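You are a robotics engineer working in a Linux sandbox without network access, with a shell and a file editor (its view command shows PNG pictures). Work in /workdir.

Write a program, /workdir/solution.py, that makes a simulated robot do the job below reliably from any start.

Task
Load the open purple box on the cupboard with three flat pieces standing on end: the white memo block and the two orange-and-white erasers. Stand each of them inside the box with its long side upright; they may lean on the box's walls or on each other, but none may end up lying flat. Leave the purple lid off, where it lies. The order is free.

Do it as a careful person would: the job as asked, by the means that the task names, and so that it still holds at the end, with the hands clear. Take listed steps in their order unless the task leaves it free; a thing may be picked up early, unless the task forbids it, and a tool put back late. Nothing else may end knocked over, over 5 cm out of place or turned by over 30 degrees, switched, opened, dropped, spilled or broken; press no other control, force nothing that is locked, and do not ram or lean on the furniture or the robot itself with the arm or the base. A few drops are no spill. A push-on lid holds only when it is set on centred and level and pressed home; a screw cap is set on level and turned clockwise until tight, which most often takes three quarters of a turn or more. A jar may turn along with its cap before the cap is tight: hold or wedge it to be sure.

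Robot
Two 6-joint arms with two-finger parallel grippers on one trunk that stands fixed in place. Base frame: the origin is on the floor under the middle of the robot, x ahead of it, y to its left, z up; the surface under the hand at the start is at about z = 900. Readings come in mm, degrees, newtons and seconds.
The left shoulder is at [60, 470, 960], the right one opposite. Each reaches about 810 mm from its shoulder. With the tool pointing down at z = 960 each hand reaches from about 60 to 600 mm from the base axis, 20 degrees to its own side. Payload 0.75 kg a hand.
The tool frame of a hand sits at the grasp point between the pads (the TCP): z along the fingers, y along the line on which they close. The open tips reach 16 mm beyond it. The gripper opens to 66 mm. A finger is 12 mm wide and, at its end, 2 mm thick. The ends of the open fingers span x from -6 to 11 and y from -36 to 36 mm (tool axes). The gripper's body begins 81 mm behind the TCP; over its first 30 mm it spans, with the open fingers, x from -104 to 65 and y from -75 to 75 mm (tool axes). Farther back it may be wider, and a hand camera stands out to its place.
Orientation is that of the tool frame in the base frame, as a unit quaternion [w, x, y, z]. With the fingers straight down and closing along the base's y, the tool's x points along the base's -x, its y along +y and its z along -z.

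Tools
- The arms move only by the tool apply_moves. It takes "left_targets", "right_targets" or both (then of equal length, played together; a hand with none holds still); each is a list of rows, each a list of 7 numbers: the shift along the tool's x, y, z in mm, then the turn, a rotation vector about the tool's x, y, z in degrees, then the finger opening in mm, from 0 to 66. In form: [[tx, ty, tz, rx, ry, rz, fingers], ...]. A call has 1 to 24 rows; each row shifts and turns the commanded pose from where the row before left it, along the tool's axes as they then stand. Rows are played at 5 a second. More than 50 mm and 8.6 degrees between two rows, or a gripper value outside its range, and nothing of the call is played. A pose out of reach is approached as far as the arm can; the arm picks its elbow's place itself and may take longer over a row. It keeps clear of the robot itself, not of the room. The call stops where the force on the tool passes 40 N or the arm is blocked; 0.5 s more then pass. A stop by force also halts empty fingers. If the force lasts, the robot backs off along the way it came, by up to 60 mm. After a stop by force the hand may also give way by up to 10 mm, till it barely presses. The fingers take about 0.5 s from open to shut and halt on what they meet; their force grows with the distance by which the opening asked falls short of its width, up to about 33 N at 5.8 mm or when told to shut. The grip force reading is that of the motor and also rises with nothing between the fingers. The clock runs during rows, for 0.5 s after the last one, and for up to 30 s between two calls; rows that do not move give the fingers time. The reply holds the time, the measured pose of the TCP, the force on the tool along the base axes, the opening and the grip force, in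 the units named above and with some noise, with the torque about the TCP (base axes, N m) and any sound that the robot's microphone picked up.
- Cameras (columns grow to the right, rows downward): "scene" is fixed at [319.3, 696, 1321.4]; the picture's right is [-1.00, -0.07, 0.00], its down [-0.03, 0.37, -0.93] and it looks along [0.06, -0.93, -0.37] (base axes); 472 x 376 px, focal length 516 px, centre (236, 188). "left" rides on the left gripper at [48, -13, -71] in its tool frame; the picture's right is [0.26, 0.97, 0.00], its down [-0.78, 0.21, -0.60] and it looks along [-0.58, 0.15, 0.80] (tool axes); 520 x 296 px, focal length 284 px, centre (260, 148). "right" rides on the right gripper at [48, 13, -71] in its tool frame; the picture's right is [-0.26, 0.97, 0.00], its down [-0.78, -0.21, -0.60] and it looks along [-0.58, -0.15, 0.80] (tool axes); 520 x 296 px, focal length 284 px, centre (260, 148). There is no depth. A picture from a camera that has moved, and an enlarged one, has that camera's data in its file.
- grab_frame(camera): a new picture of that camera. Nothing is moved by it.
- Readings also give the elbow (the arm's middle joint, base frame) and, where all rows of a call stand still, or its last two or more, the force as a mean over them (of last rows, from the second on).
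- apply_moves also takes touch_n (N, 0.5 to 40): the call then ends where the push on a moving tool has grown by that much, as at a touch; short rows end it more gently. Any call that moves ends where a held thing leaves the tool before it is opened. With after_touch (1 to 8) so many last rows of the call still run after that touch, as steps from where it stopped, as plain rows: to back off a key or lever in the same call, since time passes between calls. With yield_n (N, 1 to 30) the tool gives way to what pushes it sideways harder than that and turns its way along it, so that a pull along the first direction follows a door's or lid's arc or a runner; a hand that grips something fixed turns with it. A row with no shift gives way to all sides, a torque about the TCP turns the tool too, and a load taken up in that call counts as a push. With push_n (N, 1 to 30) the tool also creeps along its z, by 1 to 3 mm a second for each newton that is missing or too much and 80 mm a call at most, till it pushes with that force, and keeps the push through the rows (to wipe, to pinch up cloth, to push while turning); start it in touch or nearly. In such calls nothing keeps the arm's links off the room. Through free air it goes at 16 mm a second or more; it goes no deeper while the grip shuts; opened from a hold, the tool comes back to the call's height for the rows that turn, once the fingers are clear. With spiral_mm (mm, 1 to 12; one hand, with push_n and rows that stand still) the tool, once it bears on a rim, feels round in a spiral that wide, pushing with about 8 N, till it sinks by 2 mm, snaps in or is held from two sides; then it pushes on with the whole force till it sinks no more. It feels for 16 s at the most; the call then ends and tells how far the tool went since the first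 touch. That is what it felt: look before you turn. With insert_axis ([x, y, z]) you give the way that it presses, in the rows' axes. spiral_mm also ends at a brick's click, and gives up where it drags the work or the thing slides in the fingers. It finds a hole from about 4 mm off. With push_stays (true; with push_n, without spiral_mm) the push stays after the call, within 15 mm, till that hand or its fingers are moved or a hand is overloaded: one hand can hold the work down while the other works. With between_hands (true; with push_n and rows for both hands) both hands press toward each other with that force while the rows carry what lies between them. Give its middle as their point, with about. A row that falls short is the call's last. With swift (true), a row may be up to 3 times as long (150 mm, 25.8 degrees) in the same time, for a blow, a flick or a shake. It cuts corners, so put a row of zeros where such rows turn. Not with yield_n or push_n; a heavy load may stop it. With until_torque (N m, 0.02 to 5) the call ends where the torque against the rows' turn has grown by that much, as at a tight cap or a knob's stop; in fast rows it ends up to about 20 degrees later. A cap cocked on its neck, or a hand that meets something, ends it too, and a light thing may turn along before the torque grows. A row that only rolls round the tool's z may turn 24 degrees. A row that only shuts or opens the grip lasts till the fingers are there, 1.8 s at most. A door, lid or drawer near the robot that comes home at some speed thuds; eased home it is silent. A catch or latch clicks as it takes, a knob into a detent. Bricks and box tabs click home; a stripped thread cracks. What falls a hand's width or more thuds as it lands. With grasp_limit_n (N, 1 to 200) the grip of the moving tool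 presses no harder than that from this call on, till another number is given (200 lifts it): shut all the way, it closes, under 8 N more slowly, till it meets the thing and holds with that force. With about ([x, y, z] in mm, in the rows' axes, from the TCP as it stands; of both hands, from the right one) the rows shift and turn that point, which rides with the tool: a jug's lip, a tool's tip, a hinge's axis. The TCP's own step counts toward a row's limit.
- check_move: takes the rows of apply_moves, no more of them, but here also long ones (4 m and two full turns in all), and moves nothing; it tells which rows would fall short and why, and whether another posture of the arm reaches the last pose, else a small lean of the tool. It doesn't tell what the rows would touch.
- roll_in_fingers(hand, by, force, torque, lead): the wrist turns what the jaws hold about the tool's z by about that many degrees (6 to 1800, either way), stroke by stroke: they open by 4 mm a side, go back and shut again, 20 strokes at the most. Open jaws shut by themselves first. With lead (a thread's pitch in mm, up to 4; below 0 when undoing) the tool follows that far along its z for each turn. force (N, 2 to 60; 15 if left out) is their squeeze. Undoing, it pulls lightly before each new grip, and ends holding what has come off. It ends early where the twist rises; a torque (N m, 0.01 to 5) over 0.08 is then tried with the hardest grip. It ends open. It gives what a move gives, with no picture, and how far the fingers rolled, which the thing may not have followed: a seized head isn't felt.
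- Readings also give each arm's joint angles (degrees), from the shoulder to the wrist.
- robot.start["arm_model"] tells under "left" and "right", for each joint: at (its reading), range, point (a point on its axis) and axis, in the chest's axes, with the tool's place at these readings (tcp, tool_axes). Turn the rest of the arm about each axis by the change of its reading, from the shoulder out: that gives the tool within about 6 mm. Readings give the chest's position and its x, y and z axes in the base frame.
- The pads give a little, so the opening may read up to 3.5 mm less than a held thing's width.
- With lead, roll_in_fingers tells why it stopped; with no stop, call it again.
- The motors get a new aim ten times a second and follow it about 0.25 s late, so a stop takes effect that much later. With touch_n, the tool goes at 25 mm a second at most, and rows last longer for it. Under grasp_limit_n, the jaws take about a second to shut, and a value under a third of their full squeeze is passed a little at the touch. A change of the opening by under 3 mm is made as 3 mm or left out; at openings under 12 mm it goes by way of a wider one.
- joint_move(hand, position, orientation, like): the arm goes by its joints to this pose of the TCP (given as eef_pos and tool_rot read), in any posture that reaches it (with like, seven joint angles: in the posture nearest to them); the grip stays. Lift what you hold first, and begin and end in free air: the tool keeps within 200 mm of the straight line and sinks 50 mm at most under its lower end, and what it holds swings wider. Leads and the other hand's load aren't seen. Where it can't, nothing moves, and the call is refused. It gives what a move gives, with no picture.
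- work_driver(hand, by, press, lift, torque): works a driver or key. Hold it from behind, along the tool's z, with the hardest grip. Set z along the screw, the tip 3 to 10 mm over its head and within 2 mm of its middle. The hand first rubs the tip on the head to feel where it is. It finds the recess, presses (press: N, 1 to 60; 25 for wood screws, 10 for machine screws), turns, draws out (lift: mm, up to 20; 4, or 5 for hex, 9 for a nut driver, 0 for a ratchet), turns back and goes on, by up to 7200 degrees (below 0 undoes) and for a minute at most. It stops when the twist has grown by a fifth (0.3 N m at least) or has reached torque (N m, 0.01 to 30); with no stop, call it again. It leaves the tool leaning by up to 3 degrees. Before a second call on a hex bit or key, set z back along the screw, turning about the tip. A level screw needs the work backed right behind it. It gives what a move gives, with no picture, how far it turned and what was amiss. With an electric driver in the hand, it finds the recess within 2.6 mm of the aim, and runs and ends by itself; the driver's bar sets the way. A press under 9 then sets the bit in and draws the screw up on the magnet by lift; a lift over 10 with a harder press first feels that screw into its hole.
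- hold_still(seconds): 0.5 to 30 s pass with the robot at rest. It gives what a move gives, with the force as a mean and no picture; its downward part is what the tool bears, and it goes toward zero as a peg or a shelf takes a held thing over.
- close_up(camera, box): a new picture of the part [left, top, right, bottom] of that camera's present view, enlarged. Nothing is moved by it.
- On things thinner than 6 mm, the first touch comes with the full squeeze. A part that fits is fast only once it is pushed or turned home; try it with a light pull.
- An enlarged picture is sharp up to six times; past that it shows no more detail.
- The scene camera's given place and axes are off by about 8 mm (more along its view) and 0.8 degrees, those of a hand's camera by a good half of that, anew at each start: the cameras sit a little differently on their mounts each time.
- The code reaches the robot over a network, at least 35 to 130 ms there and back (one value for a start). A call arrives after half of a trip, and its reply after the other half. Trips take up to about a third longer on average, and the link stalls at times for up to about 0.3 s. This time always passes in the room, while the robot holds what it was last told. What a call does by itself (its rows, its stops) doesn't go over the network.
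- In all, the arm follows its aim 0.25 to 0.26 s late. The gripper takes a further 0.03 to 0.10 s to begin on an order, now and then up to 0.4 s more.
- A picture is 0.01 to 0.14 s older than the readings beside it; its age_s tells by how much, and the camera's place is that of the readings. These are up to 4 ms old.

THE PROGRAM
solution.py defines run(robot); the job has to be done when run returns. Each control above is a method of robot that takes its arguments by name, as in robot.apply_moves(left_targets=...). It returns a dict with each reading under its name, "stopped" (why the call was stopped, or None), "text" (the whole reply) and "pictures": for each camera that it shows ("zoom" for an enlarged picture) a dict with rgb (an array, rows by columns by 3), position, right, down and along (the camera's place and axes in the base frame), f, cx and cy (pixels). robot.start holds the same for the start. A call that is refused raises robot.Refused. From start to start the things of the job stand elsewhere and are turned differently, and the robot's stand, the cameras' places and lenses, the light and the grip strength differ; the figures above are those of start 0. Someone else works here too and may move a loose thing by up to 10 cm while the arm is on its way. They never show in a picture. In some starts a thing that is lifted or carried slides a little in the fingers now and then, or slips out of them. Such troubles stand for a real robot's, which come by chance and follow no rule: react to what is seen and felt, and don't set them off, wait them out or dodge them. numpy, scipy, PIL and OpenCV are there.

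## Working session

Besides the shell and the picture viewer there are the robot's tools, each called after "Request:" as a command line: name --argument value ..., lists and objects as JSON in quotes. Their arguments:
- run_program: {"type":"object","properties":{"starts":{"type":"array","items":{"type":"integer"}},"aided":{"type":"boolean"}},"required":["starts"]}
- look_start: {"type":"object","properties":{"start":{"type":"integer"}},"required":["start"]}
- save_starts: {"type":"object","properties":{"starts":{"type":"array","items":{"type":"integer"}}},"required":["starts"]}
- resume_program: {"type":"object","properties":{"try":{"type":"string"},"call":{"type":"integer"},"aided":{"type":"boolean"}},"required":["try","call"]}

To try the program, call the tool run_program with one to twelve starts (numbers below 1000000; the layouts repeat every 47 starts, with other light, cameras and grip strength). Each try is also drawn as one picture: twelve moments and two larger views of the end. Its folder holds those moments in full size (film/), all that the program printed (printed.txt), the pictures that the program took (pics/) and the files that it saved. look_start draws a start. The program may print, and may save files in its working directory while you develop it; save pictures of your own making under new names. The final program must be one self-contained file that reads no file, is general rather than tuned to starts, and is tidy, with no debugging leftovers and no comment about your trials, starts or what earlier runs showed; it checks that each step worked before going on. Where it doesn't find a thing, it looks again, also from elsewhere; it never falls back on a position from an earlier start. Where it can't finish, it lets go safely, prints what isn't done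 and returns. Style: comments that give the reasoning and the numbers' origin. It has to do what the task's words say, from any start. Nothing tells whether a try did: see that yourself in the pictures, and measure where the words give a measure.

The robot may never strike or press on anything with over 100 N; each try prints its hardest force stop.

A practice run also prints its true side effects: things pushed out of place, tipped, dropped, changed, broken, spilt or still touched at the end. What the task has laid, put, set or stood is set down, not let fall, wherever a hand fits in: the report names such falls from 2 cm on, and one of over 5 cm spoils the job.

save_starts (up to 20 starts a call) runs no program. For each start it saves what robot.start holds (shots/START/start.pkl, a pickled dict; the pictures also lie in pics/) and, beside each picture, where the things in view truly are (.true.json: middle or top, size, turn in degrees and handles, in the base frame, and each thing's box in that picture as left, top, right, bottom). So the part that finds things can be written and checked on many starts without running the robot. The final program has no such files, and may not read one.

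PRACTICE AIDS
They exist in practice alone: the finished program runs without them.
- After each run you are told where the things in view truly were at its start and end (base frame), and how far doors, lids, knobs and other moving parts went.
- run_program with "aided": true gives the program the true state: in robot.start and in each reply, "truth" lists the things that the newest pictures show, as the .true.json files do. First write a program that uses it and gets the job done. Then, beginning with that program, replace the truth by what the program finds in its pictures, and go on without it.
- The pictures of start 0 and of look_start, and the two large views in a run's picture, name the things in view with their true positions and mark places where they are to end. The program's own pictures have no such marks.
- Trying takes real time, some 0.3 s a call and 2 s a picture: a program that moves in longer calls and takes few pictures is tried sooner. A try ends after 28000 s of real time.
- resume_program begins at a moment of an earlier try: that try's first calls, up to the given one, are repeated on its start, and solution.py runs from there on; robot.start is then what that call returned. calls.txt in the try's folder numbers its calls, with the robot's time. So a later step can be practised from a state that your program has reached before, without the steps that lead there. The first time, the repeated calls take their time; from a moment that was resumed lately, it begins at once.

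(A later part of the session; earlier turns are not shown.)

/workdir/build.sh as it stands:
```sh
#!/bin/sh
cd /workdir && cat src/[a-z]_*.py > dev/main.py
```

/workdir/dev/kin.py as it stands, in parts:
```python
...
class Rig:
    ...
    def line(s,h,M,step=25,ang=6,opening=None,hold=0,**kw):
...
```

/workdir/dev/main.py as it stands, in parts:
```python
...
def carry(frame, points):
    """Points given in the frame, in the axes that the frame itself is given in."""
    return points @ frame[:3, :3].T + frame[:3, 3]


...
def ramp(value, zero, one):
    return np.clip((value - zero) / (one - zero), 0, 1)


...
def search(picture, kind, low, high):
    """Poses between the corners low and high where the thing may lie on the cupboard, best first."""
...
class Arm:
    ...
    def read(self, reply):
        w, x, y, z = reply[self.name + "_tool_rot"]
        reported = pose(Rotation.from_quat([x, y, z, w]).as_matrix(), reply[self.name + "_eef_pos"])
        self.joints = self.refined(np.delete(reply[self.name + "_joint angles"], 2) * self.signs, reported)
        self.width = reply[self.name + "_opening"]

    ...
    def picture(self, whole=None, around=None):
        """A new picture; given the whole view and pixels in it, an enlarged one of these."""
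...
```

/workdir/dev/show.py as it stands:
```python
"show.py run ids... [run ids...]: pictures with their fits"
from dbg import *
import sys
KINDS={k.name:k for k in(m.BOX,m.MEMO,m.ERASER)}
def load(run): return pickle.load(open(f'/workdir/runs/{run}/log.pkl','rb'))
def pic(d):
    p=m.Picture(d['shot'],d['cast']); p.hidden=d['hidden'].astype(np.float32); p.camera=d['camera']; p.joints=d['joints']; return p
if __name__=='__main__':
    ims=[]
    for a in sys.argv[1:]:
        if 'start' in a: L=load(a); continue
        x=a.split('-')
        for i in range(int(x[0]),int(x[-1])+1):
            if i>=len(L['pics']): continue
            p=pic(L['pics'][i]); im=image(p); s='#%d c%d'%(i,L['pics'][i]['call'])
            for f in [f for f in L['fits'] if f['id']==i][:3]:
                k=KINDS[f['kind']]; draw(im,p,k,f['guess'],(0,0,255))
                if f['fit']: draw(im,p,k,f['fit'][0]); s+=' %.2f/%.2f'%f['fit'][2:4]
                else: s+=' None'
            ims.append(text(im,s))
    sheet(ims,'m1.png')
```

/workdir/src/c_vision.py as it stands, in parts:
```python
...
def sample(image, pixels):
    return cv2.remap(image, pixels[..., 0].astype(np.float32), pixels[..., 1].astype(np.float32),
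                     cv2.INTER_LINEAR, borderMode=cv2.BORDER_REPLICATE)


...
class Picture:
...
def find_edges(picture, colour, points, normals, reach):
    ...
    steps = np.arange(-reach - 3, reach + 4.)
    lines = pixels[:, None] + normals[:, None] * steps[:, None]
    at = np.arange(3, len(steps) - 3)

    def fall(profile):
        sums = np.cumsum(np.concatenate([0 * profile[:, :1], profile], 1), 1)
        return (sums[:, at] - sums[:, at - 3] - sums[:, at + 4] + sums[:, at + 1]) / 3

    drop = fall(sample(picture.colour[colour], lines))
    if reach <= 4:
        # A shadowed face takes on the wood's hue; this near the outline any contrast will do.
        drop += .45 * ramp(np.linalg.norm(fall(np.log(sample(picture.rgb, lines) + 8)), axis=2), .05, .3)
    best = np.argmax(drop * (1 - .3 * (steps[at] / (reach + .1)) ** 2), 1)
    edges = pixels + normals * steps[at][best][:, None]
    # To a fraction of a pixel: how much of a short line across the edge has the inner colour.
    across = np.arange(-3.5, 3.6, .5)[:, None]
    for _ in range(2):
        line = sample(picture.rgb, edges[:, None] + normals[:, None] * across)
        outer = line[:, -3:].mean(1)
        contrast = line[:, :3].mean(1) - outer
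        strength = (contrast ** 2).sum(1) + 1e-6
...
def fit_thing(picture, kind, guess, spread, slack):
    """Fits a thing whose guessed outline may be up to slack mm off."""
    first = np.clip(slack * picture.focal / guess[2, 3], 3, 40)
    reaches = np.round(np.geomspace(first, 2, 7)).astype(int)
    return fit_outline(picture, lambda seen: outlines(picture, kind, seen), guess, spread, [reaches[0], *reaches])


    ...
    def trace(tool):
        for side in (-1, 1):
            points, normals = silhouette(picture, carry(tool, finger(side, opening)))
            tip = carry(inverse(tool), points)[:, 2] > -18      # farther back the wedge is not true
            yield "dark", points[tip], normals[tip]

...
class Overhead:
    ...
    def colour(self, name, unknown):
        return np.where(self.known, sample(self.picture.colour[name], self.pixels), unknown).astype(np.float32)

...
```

View /workdir/pics/m1.png

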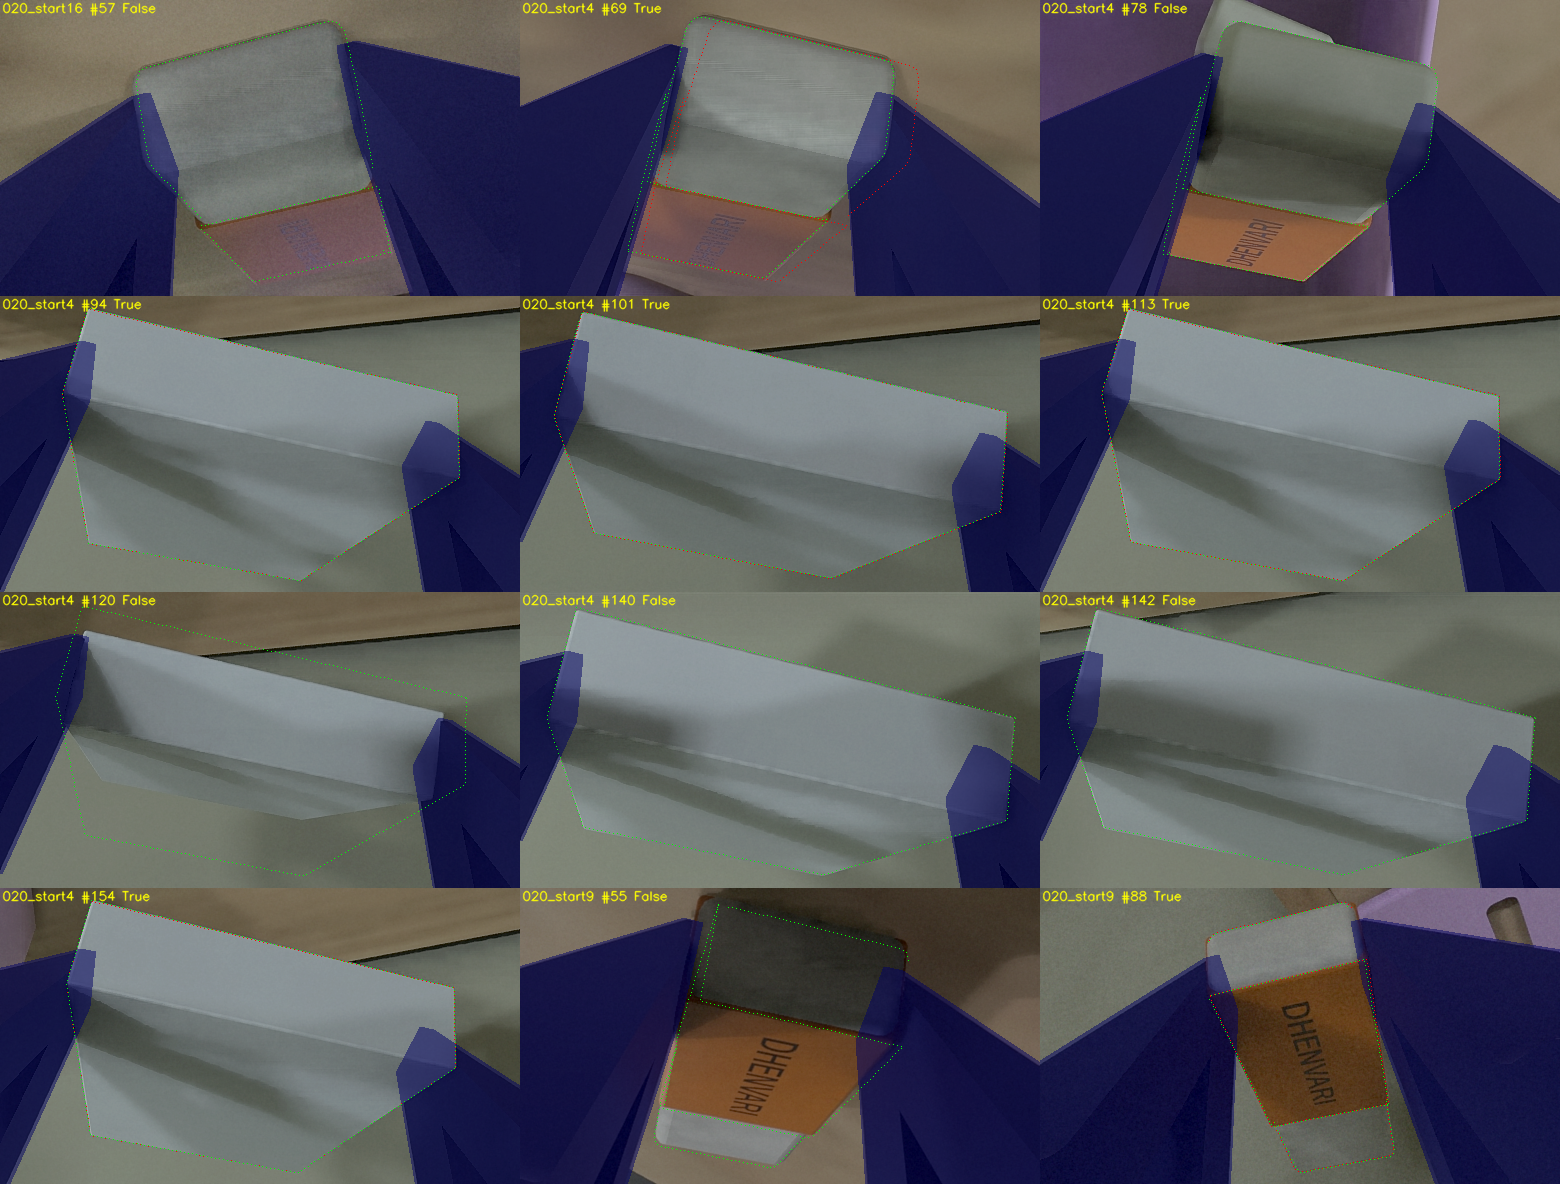

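```bash
cd /workdir/dev; cat > t8.py <<'E'
"refit all logged fits (whole views only), compare with the logged result of the close view"
from show import *
import glob,os,collections
runs=[os.path.basename(os.path.dirname(p)) for a in sys.argv[1:] for p in sorted(glob.glob('/workdir/runs/%s/log.pkl'%a))]
S=collections.defaultdict(list)
for run in runs:
    L=load(run); cache={}
    for n,f in enumerate(L['fits']):
        if abs(np.trace(f['spread'])-71)<1e-6: continue
        i=f['id']
        if i not in cache: cache={i:pic(L['pics'][i])}
        p=cache[i]; k=KINDS[f['kind']]
        g=m.fit_thing(p,k,f['guess'],f['spread'],f['slack']); o=f['fit']
        om,gm=(o[2] if o else 0),(g.match if g else 0)
        d=np.abs(m.carry(g.seen,k.hull)-m.carry(o[0],k.hull)).max() if o and g else np.nan
        S[k.name,f['slack']].append((om,gm,d))
        if (om>.6 and (gm<om-.08 or d>2)) or (om<.4 and gm>.6): print(run,i,k.name[:4],f['slack'],'%.2f -> %.2f d %.1f'%(om,gm,d))
for key,v in sorted(S.items()):
    v=np.array(v); print(key,len(v),'old %.3f new %.3f'%tuple(v[:,:2].mean(0)),'low old %d new %d'%((v[:,0]<.65).sum(),(v[:,1]<.65).sum()),'d med %.2f'%np.nanmedian(v[:,2]))
E
cd /workdir; python3 - <<'E'
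import re
p='src/c_vision.py'; s=open(p).read()
old=s[s.index("    drop = fall(sample(picture.colour[colour], lines))"):s.index("    best = np.argmax(drop")]
new='''    # A shadowed face takes on the wood's hue and the wall is as grey as the pieces, so plain
    # contrast counts too, though for less.  It is taken over a few pixels along the edge.
    logs = np.log(sum(sample(picture.rgb, lines + aside * normals[:, None, ::-1] * [1, -1]) for aside in (-2, 0, 2)) + 24)
    drop = fall(sample(picture.colour[colour], lines)) + .45 * ramp(np.linalg.norm(fall(logs), axis=2), .03, .16)
'''
s=s.replace(old,new); open(p,'w').write(s)
E
./build.sh; cd dev; export OMP_NUM_THREADS=1; (python3 t7.py '019_*' '020_*' | sed 's/np.float64//g' > /tmp/a.txt &  python3 t8.py '019_*' '020_*' > /tmp/b.txt; wait); cat /tmp/a.txt /tmp/b.txt
```

```text
020_start16 47 eras False [(0.71), (0.69), (0.67), (0.69), (0.73), (0.78), (0.6), (0.76), (0.54), (0.53), (0.44), (0.58)] [0. 0. 0. 0. 0. 0.] vs old [ 0.6 -1.  -0.5 -0.6  0.1 -0.8]
020_start4 78 eras True [(0.7), (0.74), (0.7), (0.74), (0.38), (0.71), (0.64), (0.98)] [-0.2  0.2  0.3 -0.3 -0.1 -0.1] vs old [ 9.3  0.8 -8.   2.6 15.6  1.3]
020_start4 94 memo True [(0.87), (0.83)] [-0.1 -0.1  0.1 -0.1 -0.1  0.2] vs old [ 0. -0. -0.  0.  0. -0.]
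020_start4 97 memo True [(0.57), (0.62), (0.98), (1.0)] [ 0.2  0.1  6.4 -0.1  8.   0.1] vs old [-0.  0.  0.  0.  0.  0.]
020_start4 113 memo True [(0.83), (0.83)] [-0.1 -0.1  0.1 -0.2 -0.1  0.3] vs old [ 0.  0. -0.  0. -0.  0.]
020_start4 120 memo True [(0.83), (0.87)] [-1.5 -0.1 11.5  0.3 11.9 -0. ] vs old [ 2.5 -0.3 15.8 -2.6 22.2  9.4]
020_start4 140 memo True [(0.79), (0.79)] [-0.3  0.1 -0.1  0.1 -0.1 -0.2] vs old []
020_start4 142 memo True [(0.85), (0.83)] [-0.4  0.   0.  -0.  -0.1 -0. ] vs old [-17.   -6.1 -36.6  -0.7 -25.1  -1.2]
020_start8 47 eras True [(0.77), (0.84)] [-0.7  0.4  0.3  0.  -0.1  0.3] vs old [ 0.1 -0.1 -0.1  0.1  0.   0.1]
020_start8 72 eras True [(0.85), (0.95)] [ 2.1 -0.6 -0.7 -0.1  3.1 -0.4] vs old [ 0.9 -0.5 -1.3 -1.1  0.3 -0.8]
020_start9 55 eras True [(0.88), (0.78)] [ 0.4 -0.2  0.2 -0.5 -0.  -0.9] vs old [-0.5  1.8 13.8 -1.  13.3 -0.1]
020_start9 88 eras True [(0.74), (0.79)] [-0.4 -0.1  0.4 -0.4 -0.3 -0.4] vs old [ 0.  -0.  -0.   0.1  0.   0.1]
020_start9 100 eras True [(0.84), (0.84)] [-1.1  0.3  1.6 -0.2 -0.3 -0.8] vs old [ 0.2 -0.  -0.2  0.   0.   0.1]
020_start9 102 eras True [(0.86), (0.86)] [-0.6  0.2  0.9 -0.5 -0.1 -0.2] vs old [-1.8  0.9  3.3 -1.6  2.1 -1.2]
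020_start9 125 memo True [(0.81), (0.77)] [ 0.1  0.1  0.1 -0.2  0.  -0.1] vs old [-0.   0.   0.  -0.1  0.  -0. ]
68 holds 1 failed; mean match 0.934
020_start16 44 eras 8 0.88 -> 0.66 d 3.0
020_start16 149 box 8 0.86 -> 0.77 d 1.2
020_start4 61 eras 2 0.70 -> 0.57 d 1.8
020_start4 66 eras 8 0.83 -> 0.46 d 7.8
020_start8 99 box 8 0.80 -> 0.71 d 1.2
020_start8 113 eras 7 0.00 -> 0.93 d nan
020_start9 4 box 8 0.63 -> 0.32 d 78.0
020_start9 6 box 8 0.67 -> 0.65 d 63.7
020_start9 15 box 3 0.69 -> 0.84 d 20.1
020_start9 52 eras 8 0.80 -> 0.68 d 0.5
020_start9 115 eras 2 0.86 -> 0.75 d 1.4
('box', 3) 125 old 0.868 new 0.871 low old 11 new 10 d med 0.02
('box', 8) 91 old 0.862 new 0.858 low old 9 new 10 d med 0.03
('eraser', 2) 10 old 0.827 new 0.799 low old 0 new 1 d med 0.16
('eraser', 3) 66 old 0.910 new 0.915 low old 0 new 0 d med 0.03
('eraser', 5) 11 old 0.812 new 0.820 low old 1 new 1 d med 0.02
('eraser', 7) 1 old 0.000 new 0.933 low old 1 new 0 d med nan
('eraser', 8) 68 old 0.889 new 0.885 low old 1 new 2 d med 0.08
('eraser', 10) 1 old 0.000 new 0.000 low old 1 new 1 d med nan
('memo block', 2) 8 old 0.670 new 0.661 low old 3 new 3 d med 0.44
('memo block', 3) 64 old 0.760 new 0.784 low old 22 new 22 d med 0.01
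('memo block', 5) 6 old 0.799 new 0.804 low old 1 new 1 d med 0.06
('memo block', 7) 1 old 0.595 new 0.541 low old 1 new 1 d med 0.30
('memo block', 8) 96 old 0.653 new 0.679 low old 52 new 47 d med 0.49
('memo block', 10) 1 old 0.581 new 0.568 low old 1 new 1 d med 0.37/workdir/dev/t8.py:19: RuntimeWarning: All-NaN slice encountered
  v=np.array(v); print(key,len(v),'old %.3f new %.3f'%tuple(v[:,:2].mean(0)),'low old %d new %d'%((v[:,0]<.65).sum(),(v[:,1]<.65).sum()),'d med %.2f'%np.nanmedian(v[:,2]))
```

```bash
cd /workdir; python3 - <<'E'
p='src/c_vision.py'; s=open(p).read()
old=s[s.index("    # A shadowed face takes on the wood's hue and"):s.index("    best = np.argmax(drop")]
new='''    # Plain contrast counts too where the colour goes on, as before the grey wall; and anywhere near
    # the outline, since a shadowed face takes on the wood's hue.
    shade = sample(picture.colour[colour], lines)
    logs = np.log(sum(sample(picture.rgb, lines + aside * normals[:, None, ::-1] * [1, -1]) for aside in (-2, 0, 2)) + 24)
    change = np.linalg.norm(fall(logs), axis=2)
    drop = fall(shade) + .45 * np.maximum(ramp(change, .03, .16) * shade[:, -3:].mean(1, keepdims=True),
                                          ramp(change, .05, .25) * (reach <= 4))
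'''
s=s.replace(old,new); open(p,'w').write(s)
E
./build.sh; cd dev; export OMP_NUM_THREADS=1; (python3 t7.py '019_*' '020_*' | sed 's/np.float64//g' > /tmp/a.txt &  python3 t8.py '019_*' '020_*' > /tmp/b.txt 2>/dev/null; wait); cat /tmp/a.txt /tmp/b.txt
```

```text
020_start16 57 eras True [(0.8), (0.75)] [-0.4  0.   0.1 -0.9 -1.4 -0.7] vs old [-0. -0.  0.  0. -0.  0.]
020_start16 67 eras True [(0.92), (0.83)] [ 0.  -0.3 -0.1  0.7 -0.5 -0.3] vs old [ 0.  -0.  -0.   0.1  0.   0.1]
020_start4 69 eras True [(0.98), (0.78)] [-0.9 -2.1  1.3  0.1 -0.3 -0.2] vs old [-0.   0.   0.  -0.1 -0.  -0. ]
020_start4 78 eras False [(0.7), (0.74), (0.7), (0.74), (0.7), (0.74), (0.69), (0.74), (0.37), (0.84), (0.55), (0.4)] [0. 0. 0. 0. 0. 0.] vs old [ 9.5  0.6 -8.3  2.9 15.7  1.4]
020_start4 94 memo True [(0.88), (0.83)] [-0.1 -0.1  0.1 -0.1 -0.1  0.2] vs old [ 0. -0. -0.  0.  0. -0.]
020_start4 113 memo True [(0.83), (0.83)] [-0.1 -0.1  0.1 -0.2 -0.1  0.3] vs old [ 0.  0. -0.  0.  0.  0.]
020_start4 120 memo True [(0.84), (0.87)] [-1.5 -0.1 11.5  0.3 11.9 -0. ] vs old [ 2.5 -0.3 15.8 -2.6 22.2  9.4]
020_start4 140 memo True [(0.79), (0.79)] [-0.3  0.1 -0.1  0.1 -0.1 -0.2] vs old []
020_start4 142 memo True [(0.85), (0.83)] [-0.4  0.   0.  -0.  -0.1 -0. ] vs old [-17.   -6.1 -36.6  -0.7 -25.1  -1.2]
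020_start8 47 eras True [(0.78), (0.84)] [-0.8  0.5  0.6 -0.  -0.2  0.1] vs old [-0.1  0.   0.1  0.1 -0.   0. ]
020_start8 72 eras True [(0.92), (0.9)] [ 2.6 -0.7 -1.4 -0.   3.2 -0.3] vs old [ 1.3 -0.6 -1.9 -1.   0.4 -0.7]
020_start9 55 eras True [(0.87), (0.77)] [ 0.4 -0.2  0.2 -0.4  0.  -0.8] vs old [-0.5  1.8 13.8 -0.9 13.3 -0.1]
020_start9 88 eras True [(0.76), (0.8)] [-0.4 -0.1  0.4 -0.4 -0.3 -0.4] vs old [ 0.  -0.  -0.   0.1  0.   0. ]
020_start9 100 eras True [(0.84), (0.84)] [-1.2  0.3  1.8 -0.2 -0.3 -0.8] vs old [ 0.  -0.  -0.1  0.   0.   0. ]
020_start9 102 eras True [(0.82), (0.87)] [-0.7  0.2  1.  -0.5 -0.1 -0.2] vs old [-1.9  0.9  3.4 -1.7  2.  -1.1]
020_start9 125 memo True [(0.81), (0.77)] [ 0.1  0.1  0.1 -0.2  0.  -0.1] vs old [-0.   0.   0.  -0.1  0.  -0. ]
68 holds 1 failed; mean match 0.922
020_start16 149 box 8 0.86 -> 0.83 d 3.4
020_start9 15 box 3 0.69 -> 0.79 d 16.6
020_start9 52 eras 8 0.80 -> 0.64 d 2.9
020_start9 53 eras 3 0.70 -> 0.64 d 2.2
('box', 3) 125 old 0.868 new 0.870 low old 11 new 10 d med 0.01
('box', 8) 91 old 0.862 new 0.863 low old 9 new 8 d med 0.00
('eraser', 2) 10 old 0.827 new 0.826 low old 0 new 0 d med 0.02
('eraser', 3) 66 old 0.910 new 0.909 low old 0 new 1 d med 0.02
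('eraser', 5) 11 old 0.812 new 0.812 low old 1 new 1 d med 0.01
('eraser', 7) 1 old 0.000 new 0.000 low old 1 new 1 d med nan
('eraser', 8) 68 old 0.889 new 0.890 low old 1 new 2 d med 0.04
('eraser', 10) 1 old 0.000 new 0.000 low old 1 new 1 d med nan
('memo block', 2) 8 old 0.670 new 0.677 low old 3 new 3 d med 0.05
('memo block', 3) 64 old 0.760 new 0.758 low old 22 new 22 d med 0.00
('memo block', 5) 6 old 0.799 new 0.795 low old 1 new 1 d med 0.04
('memo block', 7) 1 old 0.595 new 0.595 low old 1 new 1 d med 0.20
('memo block', 8) 96 old 0.653 new 0.671 low old 52 new 48 d med 0.65
('memo block', 10) 1 old 0.581 new 0.581 low old 1 new 1 d med 0.19
```

```bash
cd /workdir; grep -n -A22 '^\[267 ' runs/020_start16/log.txt | cut -c1-260 | head -50; echo; cat runs/019_*/log.txt runs/020_*/log.txt | grep ' move ' | python3 -c "
import sys,re,numpy as np
R=[]
for l in sys.stdin:
    q=re.search(r'q \[(.*?)\] F \[(.*?)\]',l); qq=np.array(q[1].split(),float); F=np.array(q[2].split(','),float)
    R.append((np.linalg.norm(F),qq[2],qq[4],l.strip()))
R.sort(reverse=True)
for r in R[:14]: print('%.0f'%r[0],r[3][:200])
a=np.array([r[:3] for r in R])
for lo,hi in((0,25),(25,30),(30,35),(35,40),(40,50),(50,60),(60,180)):
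    s=a[(a[:,1]>=lo)&(a[:,1]<hi)]; print(lo,hi,len(s),len(s) and (s[:,0].mean().round(),s[:,0].max().round()))
"
```

```text
237:[267 330]  hold#115 True 0.90/0.82 [ 0.1  0.  -0.1 -0.  -0.1 -0. ] at [ 457.2   62.4 1024.5] yaw 21.3 tilt 0.5 w 57.0 m[460,61,1025] t1; e[686,-100,935] t90; e[696,-139,935] t90;
238-[269 332] STOP time_s: 332.5
239-left_eef_pos: [270.1, 379.3, 1162.8]
240-left_tool_rot: [-0.004, 0.163, 0.987, -0.008]
241-left_ft_force: [-0.6, 0.8, -0.2]
242-left_moment: [-0.01, 0.02, -0.01]
243-left_opening: 66.0
244-left_finger_force: 0.1
245-left_joint angles: [22.5, -21.1, 0.0, 91.4, 1.1, 110.0, 4.0]
246-left_elbow: [12.0, 490.0, 1260.9]
247-right_eef_pos: [434.9, 42.9, 1038.4]
248-right_tool_rot: [0.297, -0.209, 0.931, 0.042]
249-right_ft_force: [-16.2, -28.7, -11.8]
250-right_moment: [0.17, -0.27, 0.15]
251-right_opening: 57.0
252-right_finger_force: 25.5
253-right_joint angles: [60.5, 43.8, 0.0, 33.3, -22.3, 75.8, 35.4]
254-right_elbow: [183.9, -251.9, 1135.0]
255-[269 332]   text stops so far: 1, the hardest at 40 N | stopped in row 4 (right hand): the force on the tool passed its limit at 40 N (the readings are from after the stop); the commanded pose is now the measured one
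256-[269 332] TROUBLE in send the right arm stopped: stopped in row 4 (right hand): the force on the tool passed its limit at 40 N (the readings are from after the stop); the commanded pose is now the measured one
257-[269 332] RECOVER m[465,55,1027] t3; e[686,-100,935] t90; e[696,-139,935] t90;
258-[271 335]   text stops so far: 1, the hardest at 40 N
259-[271 335]   move right [ 431.7   41.9 1060. ] err [ 1.2 -0.2  8.   0.9 -0.9 -0.1] q [ 61.  45.  27. -22.  80.  34.] F [-14.9, -27.0, -13.4]

39 [207 244]   move left [673.  180.1 925.4] err [-1.3  0.1 -0.8 -0.   0.3 -0.1] q [-25.  55.  33.  -4.  64.   7.] F [36.0, -15.3, 2.0]
36 [257 323]   move right [438.5  66.  924.2] err [-1.7 -1.1  0.9 -0.3  0.1 -0. ] q [ 61.  49.  46. -26.  60.  48.] F [17.5, 32.0, 0.5]
36 [305 371]   move right [433.8  64.1 939.8] err [-0.1 -1.  -1.9 -0.4  0.2 -0. ] q [ 61.  47.  47. -25.  61.  47.] F [17.4, 31.7, 0.7]
36 [180 208]   move left [ 593.3   29.2 1035.1] err [ 0.5 -2.7 -2.   0.3 -0.4 -0.2] q [ -39.   42.   44.   -5.   46. -173.] F [27.4, -22.4, 5.1]
36 [296 364]   move right [435.7  65.3 924.4] err [-1.  -1.2 -5.5 -0.6  0.5  0.1] q [ 61.  49.  47. -26.  60.  49.] F [15.7, 32.0, 1.7]
35 [298 366]   move right [435.7  65.3 924.4] err [-0.3 -3.8 -5.3 -0.8  0.2 -0.2] q [ 61.  48.  48. -27.  60.  50.] F [16.7, 30.8, -0.7]
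35 [368 443]   move right [ 649.  -134.1 1057.4] err [ 0.5 -0.4  0.1 -0.2 -0.2 -0.2] q [  34.   43.   37.  -20.   57. -153.] F [-27.7, -18.1, -11.5]
35 [258 304]   move left [ 636.8  195.9 1040.4] err [ 0.2  1.5  3.2  0.1 -0.1  0.1] q [-25.  44.  31.  -3.  77.   6.] F [30.6, -14.3, 8.8]
35 [322 387]   move left [683.9 173.6 924.8] err [ 1.7 -1.6  0.9 -0.2 -0.5 -0.1] q [-24.  49.  47.  -6.  44.   9.] F [32.0, -13.5, -1.0]
35 [179 227]   move right [ 672.  -146.3 1029.7] err [ 1.3 -1.5  1.4  0.2 -0.   0.3] q [  30.   45.   37.  -11.   53. -164.] F [-29.2, -16.5, -8.7]
35 [2 3]   move right [ 267.1  -88.6 1165. ] err [-1.8 -3.8  8.1  1.1 -0.8 -0.1] q [ 61.  24.  33.  -0. 122.  61.] F [-12.2, -23.7, -22.0]
34 [135 149]   move left [658.7  97.  977. ] err [ 1.   1.3 -4.3  0.6  0.4 -0. ] q [ -32.   46.   47.   -4.   37. -168.] F [29.2, -17.9, 2.1]
34 [216 274]   move right [ 350.   -48.3 1037. ] err [-0.5  0.8 -1.4 -0.   0.   0.2] q [ 68.  44.  33. -36. 113. 102.] F [-11.6, -30.5, -10.6]
34 [286 354]   move right [ 402.7   50.4 1060. ] err [ -0.9   1.  -11.9  -1.    0.6   0.8] q [ 64.  44.  31. -23.  81.  40.] F [-16.0, -28.5, -10.3]
0 25 10 (np.float64(21.0), np.float64(31.0))
25 30 18 (np.float64(19.0), np.float64(34.0))
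30 35 16 (np.float64(27.0), np.float64(39.0))
35 40 13 (np.float64(23.0), np.float64(35.0))
40 50 77 (np.float64(20.0), np.float64(36.0))
50 60 37 (np.float64(16.0), np.float64(31.0))
60 180 114 (np.float64(13.0), np.float64(27.0))cat: 'runs/019_*/log.txt': No such file or directory
```

```bash
cd /workdir; ls runs; ls runs/019_start7 runs/020_start4; head -30 runs/020_start4/calls.txt | cut -c1-200; grep -l 'passed its limit' runs/*/calls.txt runs/*/printed.txt runs/*/log.txt; df -h . | tail -1
```

```text
002_start0
003_start0
004_start0
004_start11
004_start13
005_start0
006_start7
007_start7
008_start7
009_start13
009_start7
010_start13
010_start7
011_start0
011_start13
011_start19
011_start4
012_start0
013_start8
014_start0
015_start0
016_start0
017_start0
018_start0
019_start0
019_start7
020_start16
020_start4
020_start8
020_start9
runs/019_start7:
calls.txt
film
film.png
pics
printed.txt
probe.pkl
solution.py

runs/020_start4:
calls.txt
chart310.png
film
film.png
log.pkl
log.txt
pics
printed.txt
solution.py
1 1.2 s apply_moves
2 2.6 s apply_moves
3 4.4 s joint_move
4 5.2 s apply_moves
5 7.2 s joint_move
6 8.0 s apply_moves
7 10.5 s joint_move
8 11.4 s apply_moves
9 11.5 s grab_frame
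10 12.7 s joint_move
11 13.5 s apply_moves
12 13.6 s grab_frame
13 16.3 s joint_move
14 17.1 s apply_moves
15 19.6 s joint_move
16 20.4 s apply_moves
17 20.6 s grab_frame
18 21.7 s joint_move
19 22.5 s apply_moves
20 22.6 s grab_frame
21 24.6 s joint_move
22 25.5 s apply_moves
23 25.6 s grab_frame
24 25.8 s close_up
25 28.2 s joint_move
26 29.1 s apply_moves
27 31.8 s joint_move
28 32.6 s apply_moves
29 32.7 s grab_frame
30 32.9 s close_up
runs/020_start16/printed.txt
runs/020_start16/log.txt
/dev/vda        252G  4.0G   78G   5% /
```

```bash
cd /workdir; cat runs/020_start16/printed.txt | cut -c1-300; cat runs/01[2-8]_*/log.txt 2>/dev/null | head -3 | cut -c1-200; for d in runs/01[2-8]_* runs/020_*; do [ -f $d/log.txt ] && python3 - $d <<'E'
import sys,re,numpy as np
R=[]
for l in open(sys.argv[1]+'/log.txt'):
    q=re.search(r'move (\w+).*q \[(.*?)\] F \[(.*?)\]',l)
    if q: R.append((q[1],np.linalg.norm(np.array(q[3].split(','),float)),float(q[2].split()[2])))
for a in('left','right'):
    f=np.array([r[1] for r in R if r[0]==a and r[2]<50])
    if len(f)>3: print(sys.argv[1],a,len(f),np.sort(f)[::-1][:6].round())
E
done
```

```text
Trouble: the right arm stopped: stopped in row 7 (right hand): the held thing left the tool; the commanded pose is now the measured one.
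Trouble: the right arm stopped: stopped in row 7 (right hand): the held thing left the tool; the commanded pose is now the measured one.
Trouble: the right arm stopped: stopped in row 4 (right hand): the force on the tool passed its limit at 40 N (the readings are from after the stop); the commanded pose is now the measured one.
Trouble: the right arm stopped: stopped in row 7 (right hand): the held thing left the tool; the commanded pose is now the measured one.
All three pieces were stood in the box. The last look did not show one eraser. The last look did not show one eraser. The last look did not show one memo block.
done t 530.6 calls 455
runs/020_start16 right 52 [36. 36. 36. 35. 35. 35.]
runs/020_start4 left 62 [39. 36. 35. 35. 33. 32.]
runs/020_start8 left 11 [34. 33. 31. 29. 27. 23.]
runs/020_start9 left 6 [34. 33. 32. 30. 29. 21.]
```

```bash
cd /workdir/dev; cat > t9.py <<'E'
import sys,re,glob,numpy as np,cv2
im=np.full((500,900,3),255,np.uint8); cols=[(255,0,0),(0,160,0),(0,0,255),(0,0,0),(255,0,255),(0,180,220),(128,128,0),(120,120,120)]
for y in range(-40,41,10): cv2.line(im,(0,250-y*6),(900,250-y*6),(220,220,220)); cv2.putText(im,str(y),(0,250-y*6),0,.4,(0,0,0))
for x in range(10,110,10): cv2.line(im,(x*8,0),(x*8,500),(220,220,220)); cv2.putText(im,str(x),(x*8,250),0,.4,(0,0,0))
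for n,d in enumerate(sorted(sum((glob.glob('/workdir/runs/%s/log.txt'%a) for a in sys.argv[1:]),[]))):
    cv2.putText(im,d.split('/')[3],(760,20+15*n),0,.4,cols[n%8])
    for l in open(d):
        q=re.search(r'move (\w+).*q \[(.*?)\] F \[(.*?)\]',l)
        if q:
            j=np.array(q[2].split(),float); F=np.array(q[3].split(','),float); r=F[0]*np.cos(np.radians(j[0]))+F[1]*np.sin(np.radians(j[0]))
            cv2.circle(im,(int(j[2]*8),int(250-6*np.sign(r)*np.linalg.norm(F))),3,cols[n%8],-1 if q[1]=='left' else 1)
cv2.imwrite('/workdir/pics/m2.png',im)
E
python3 t9.py '020_*'
```

```text
(no output)
```

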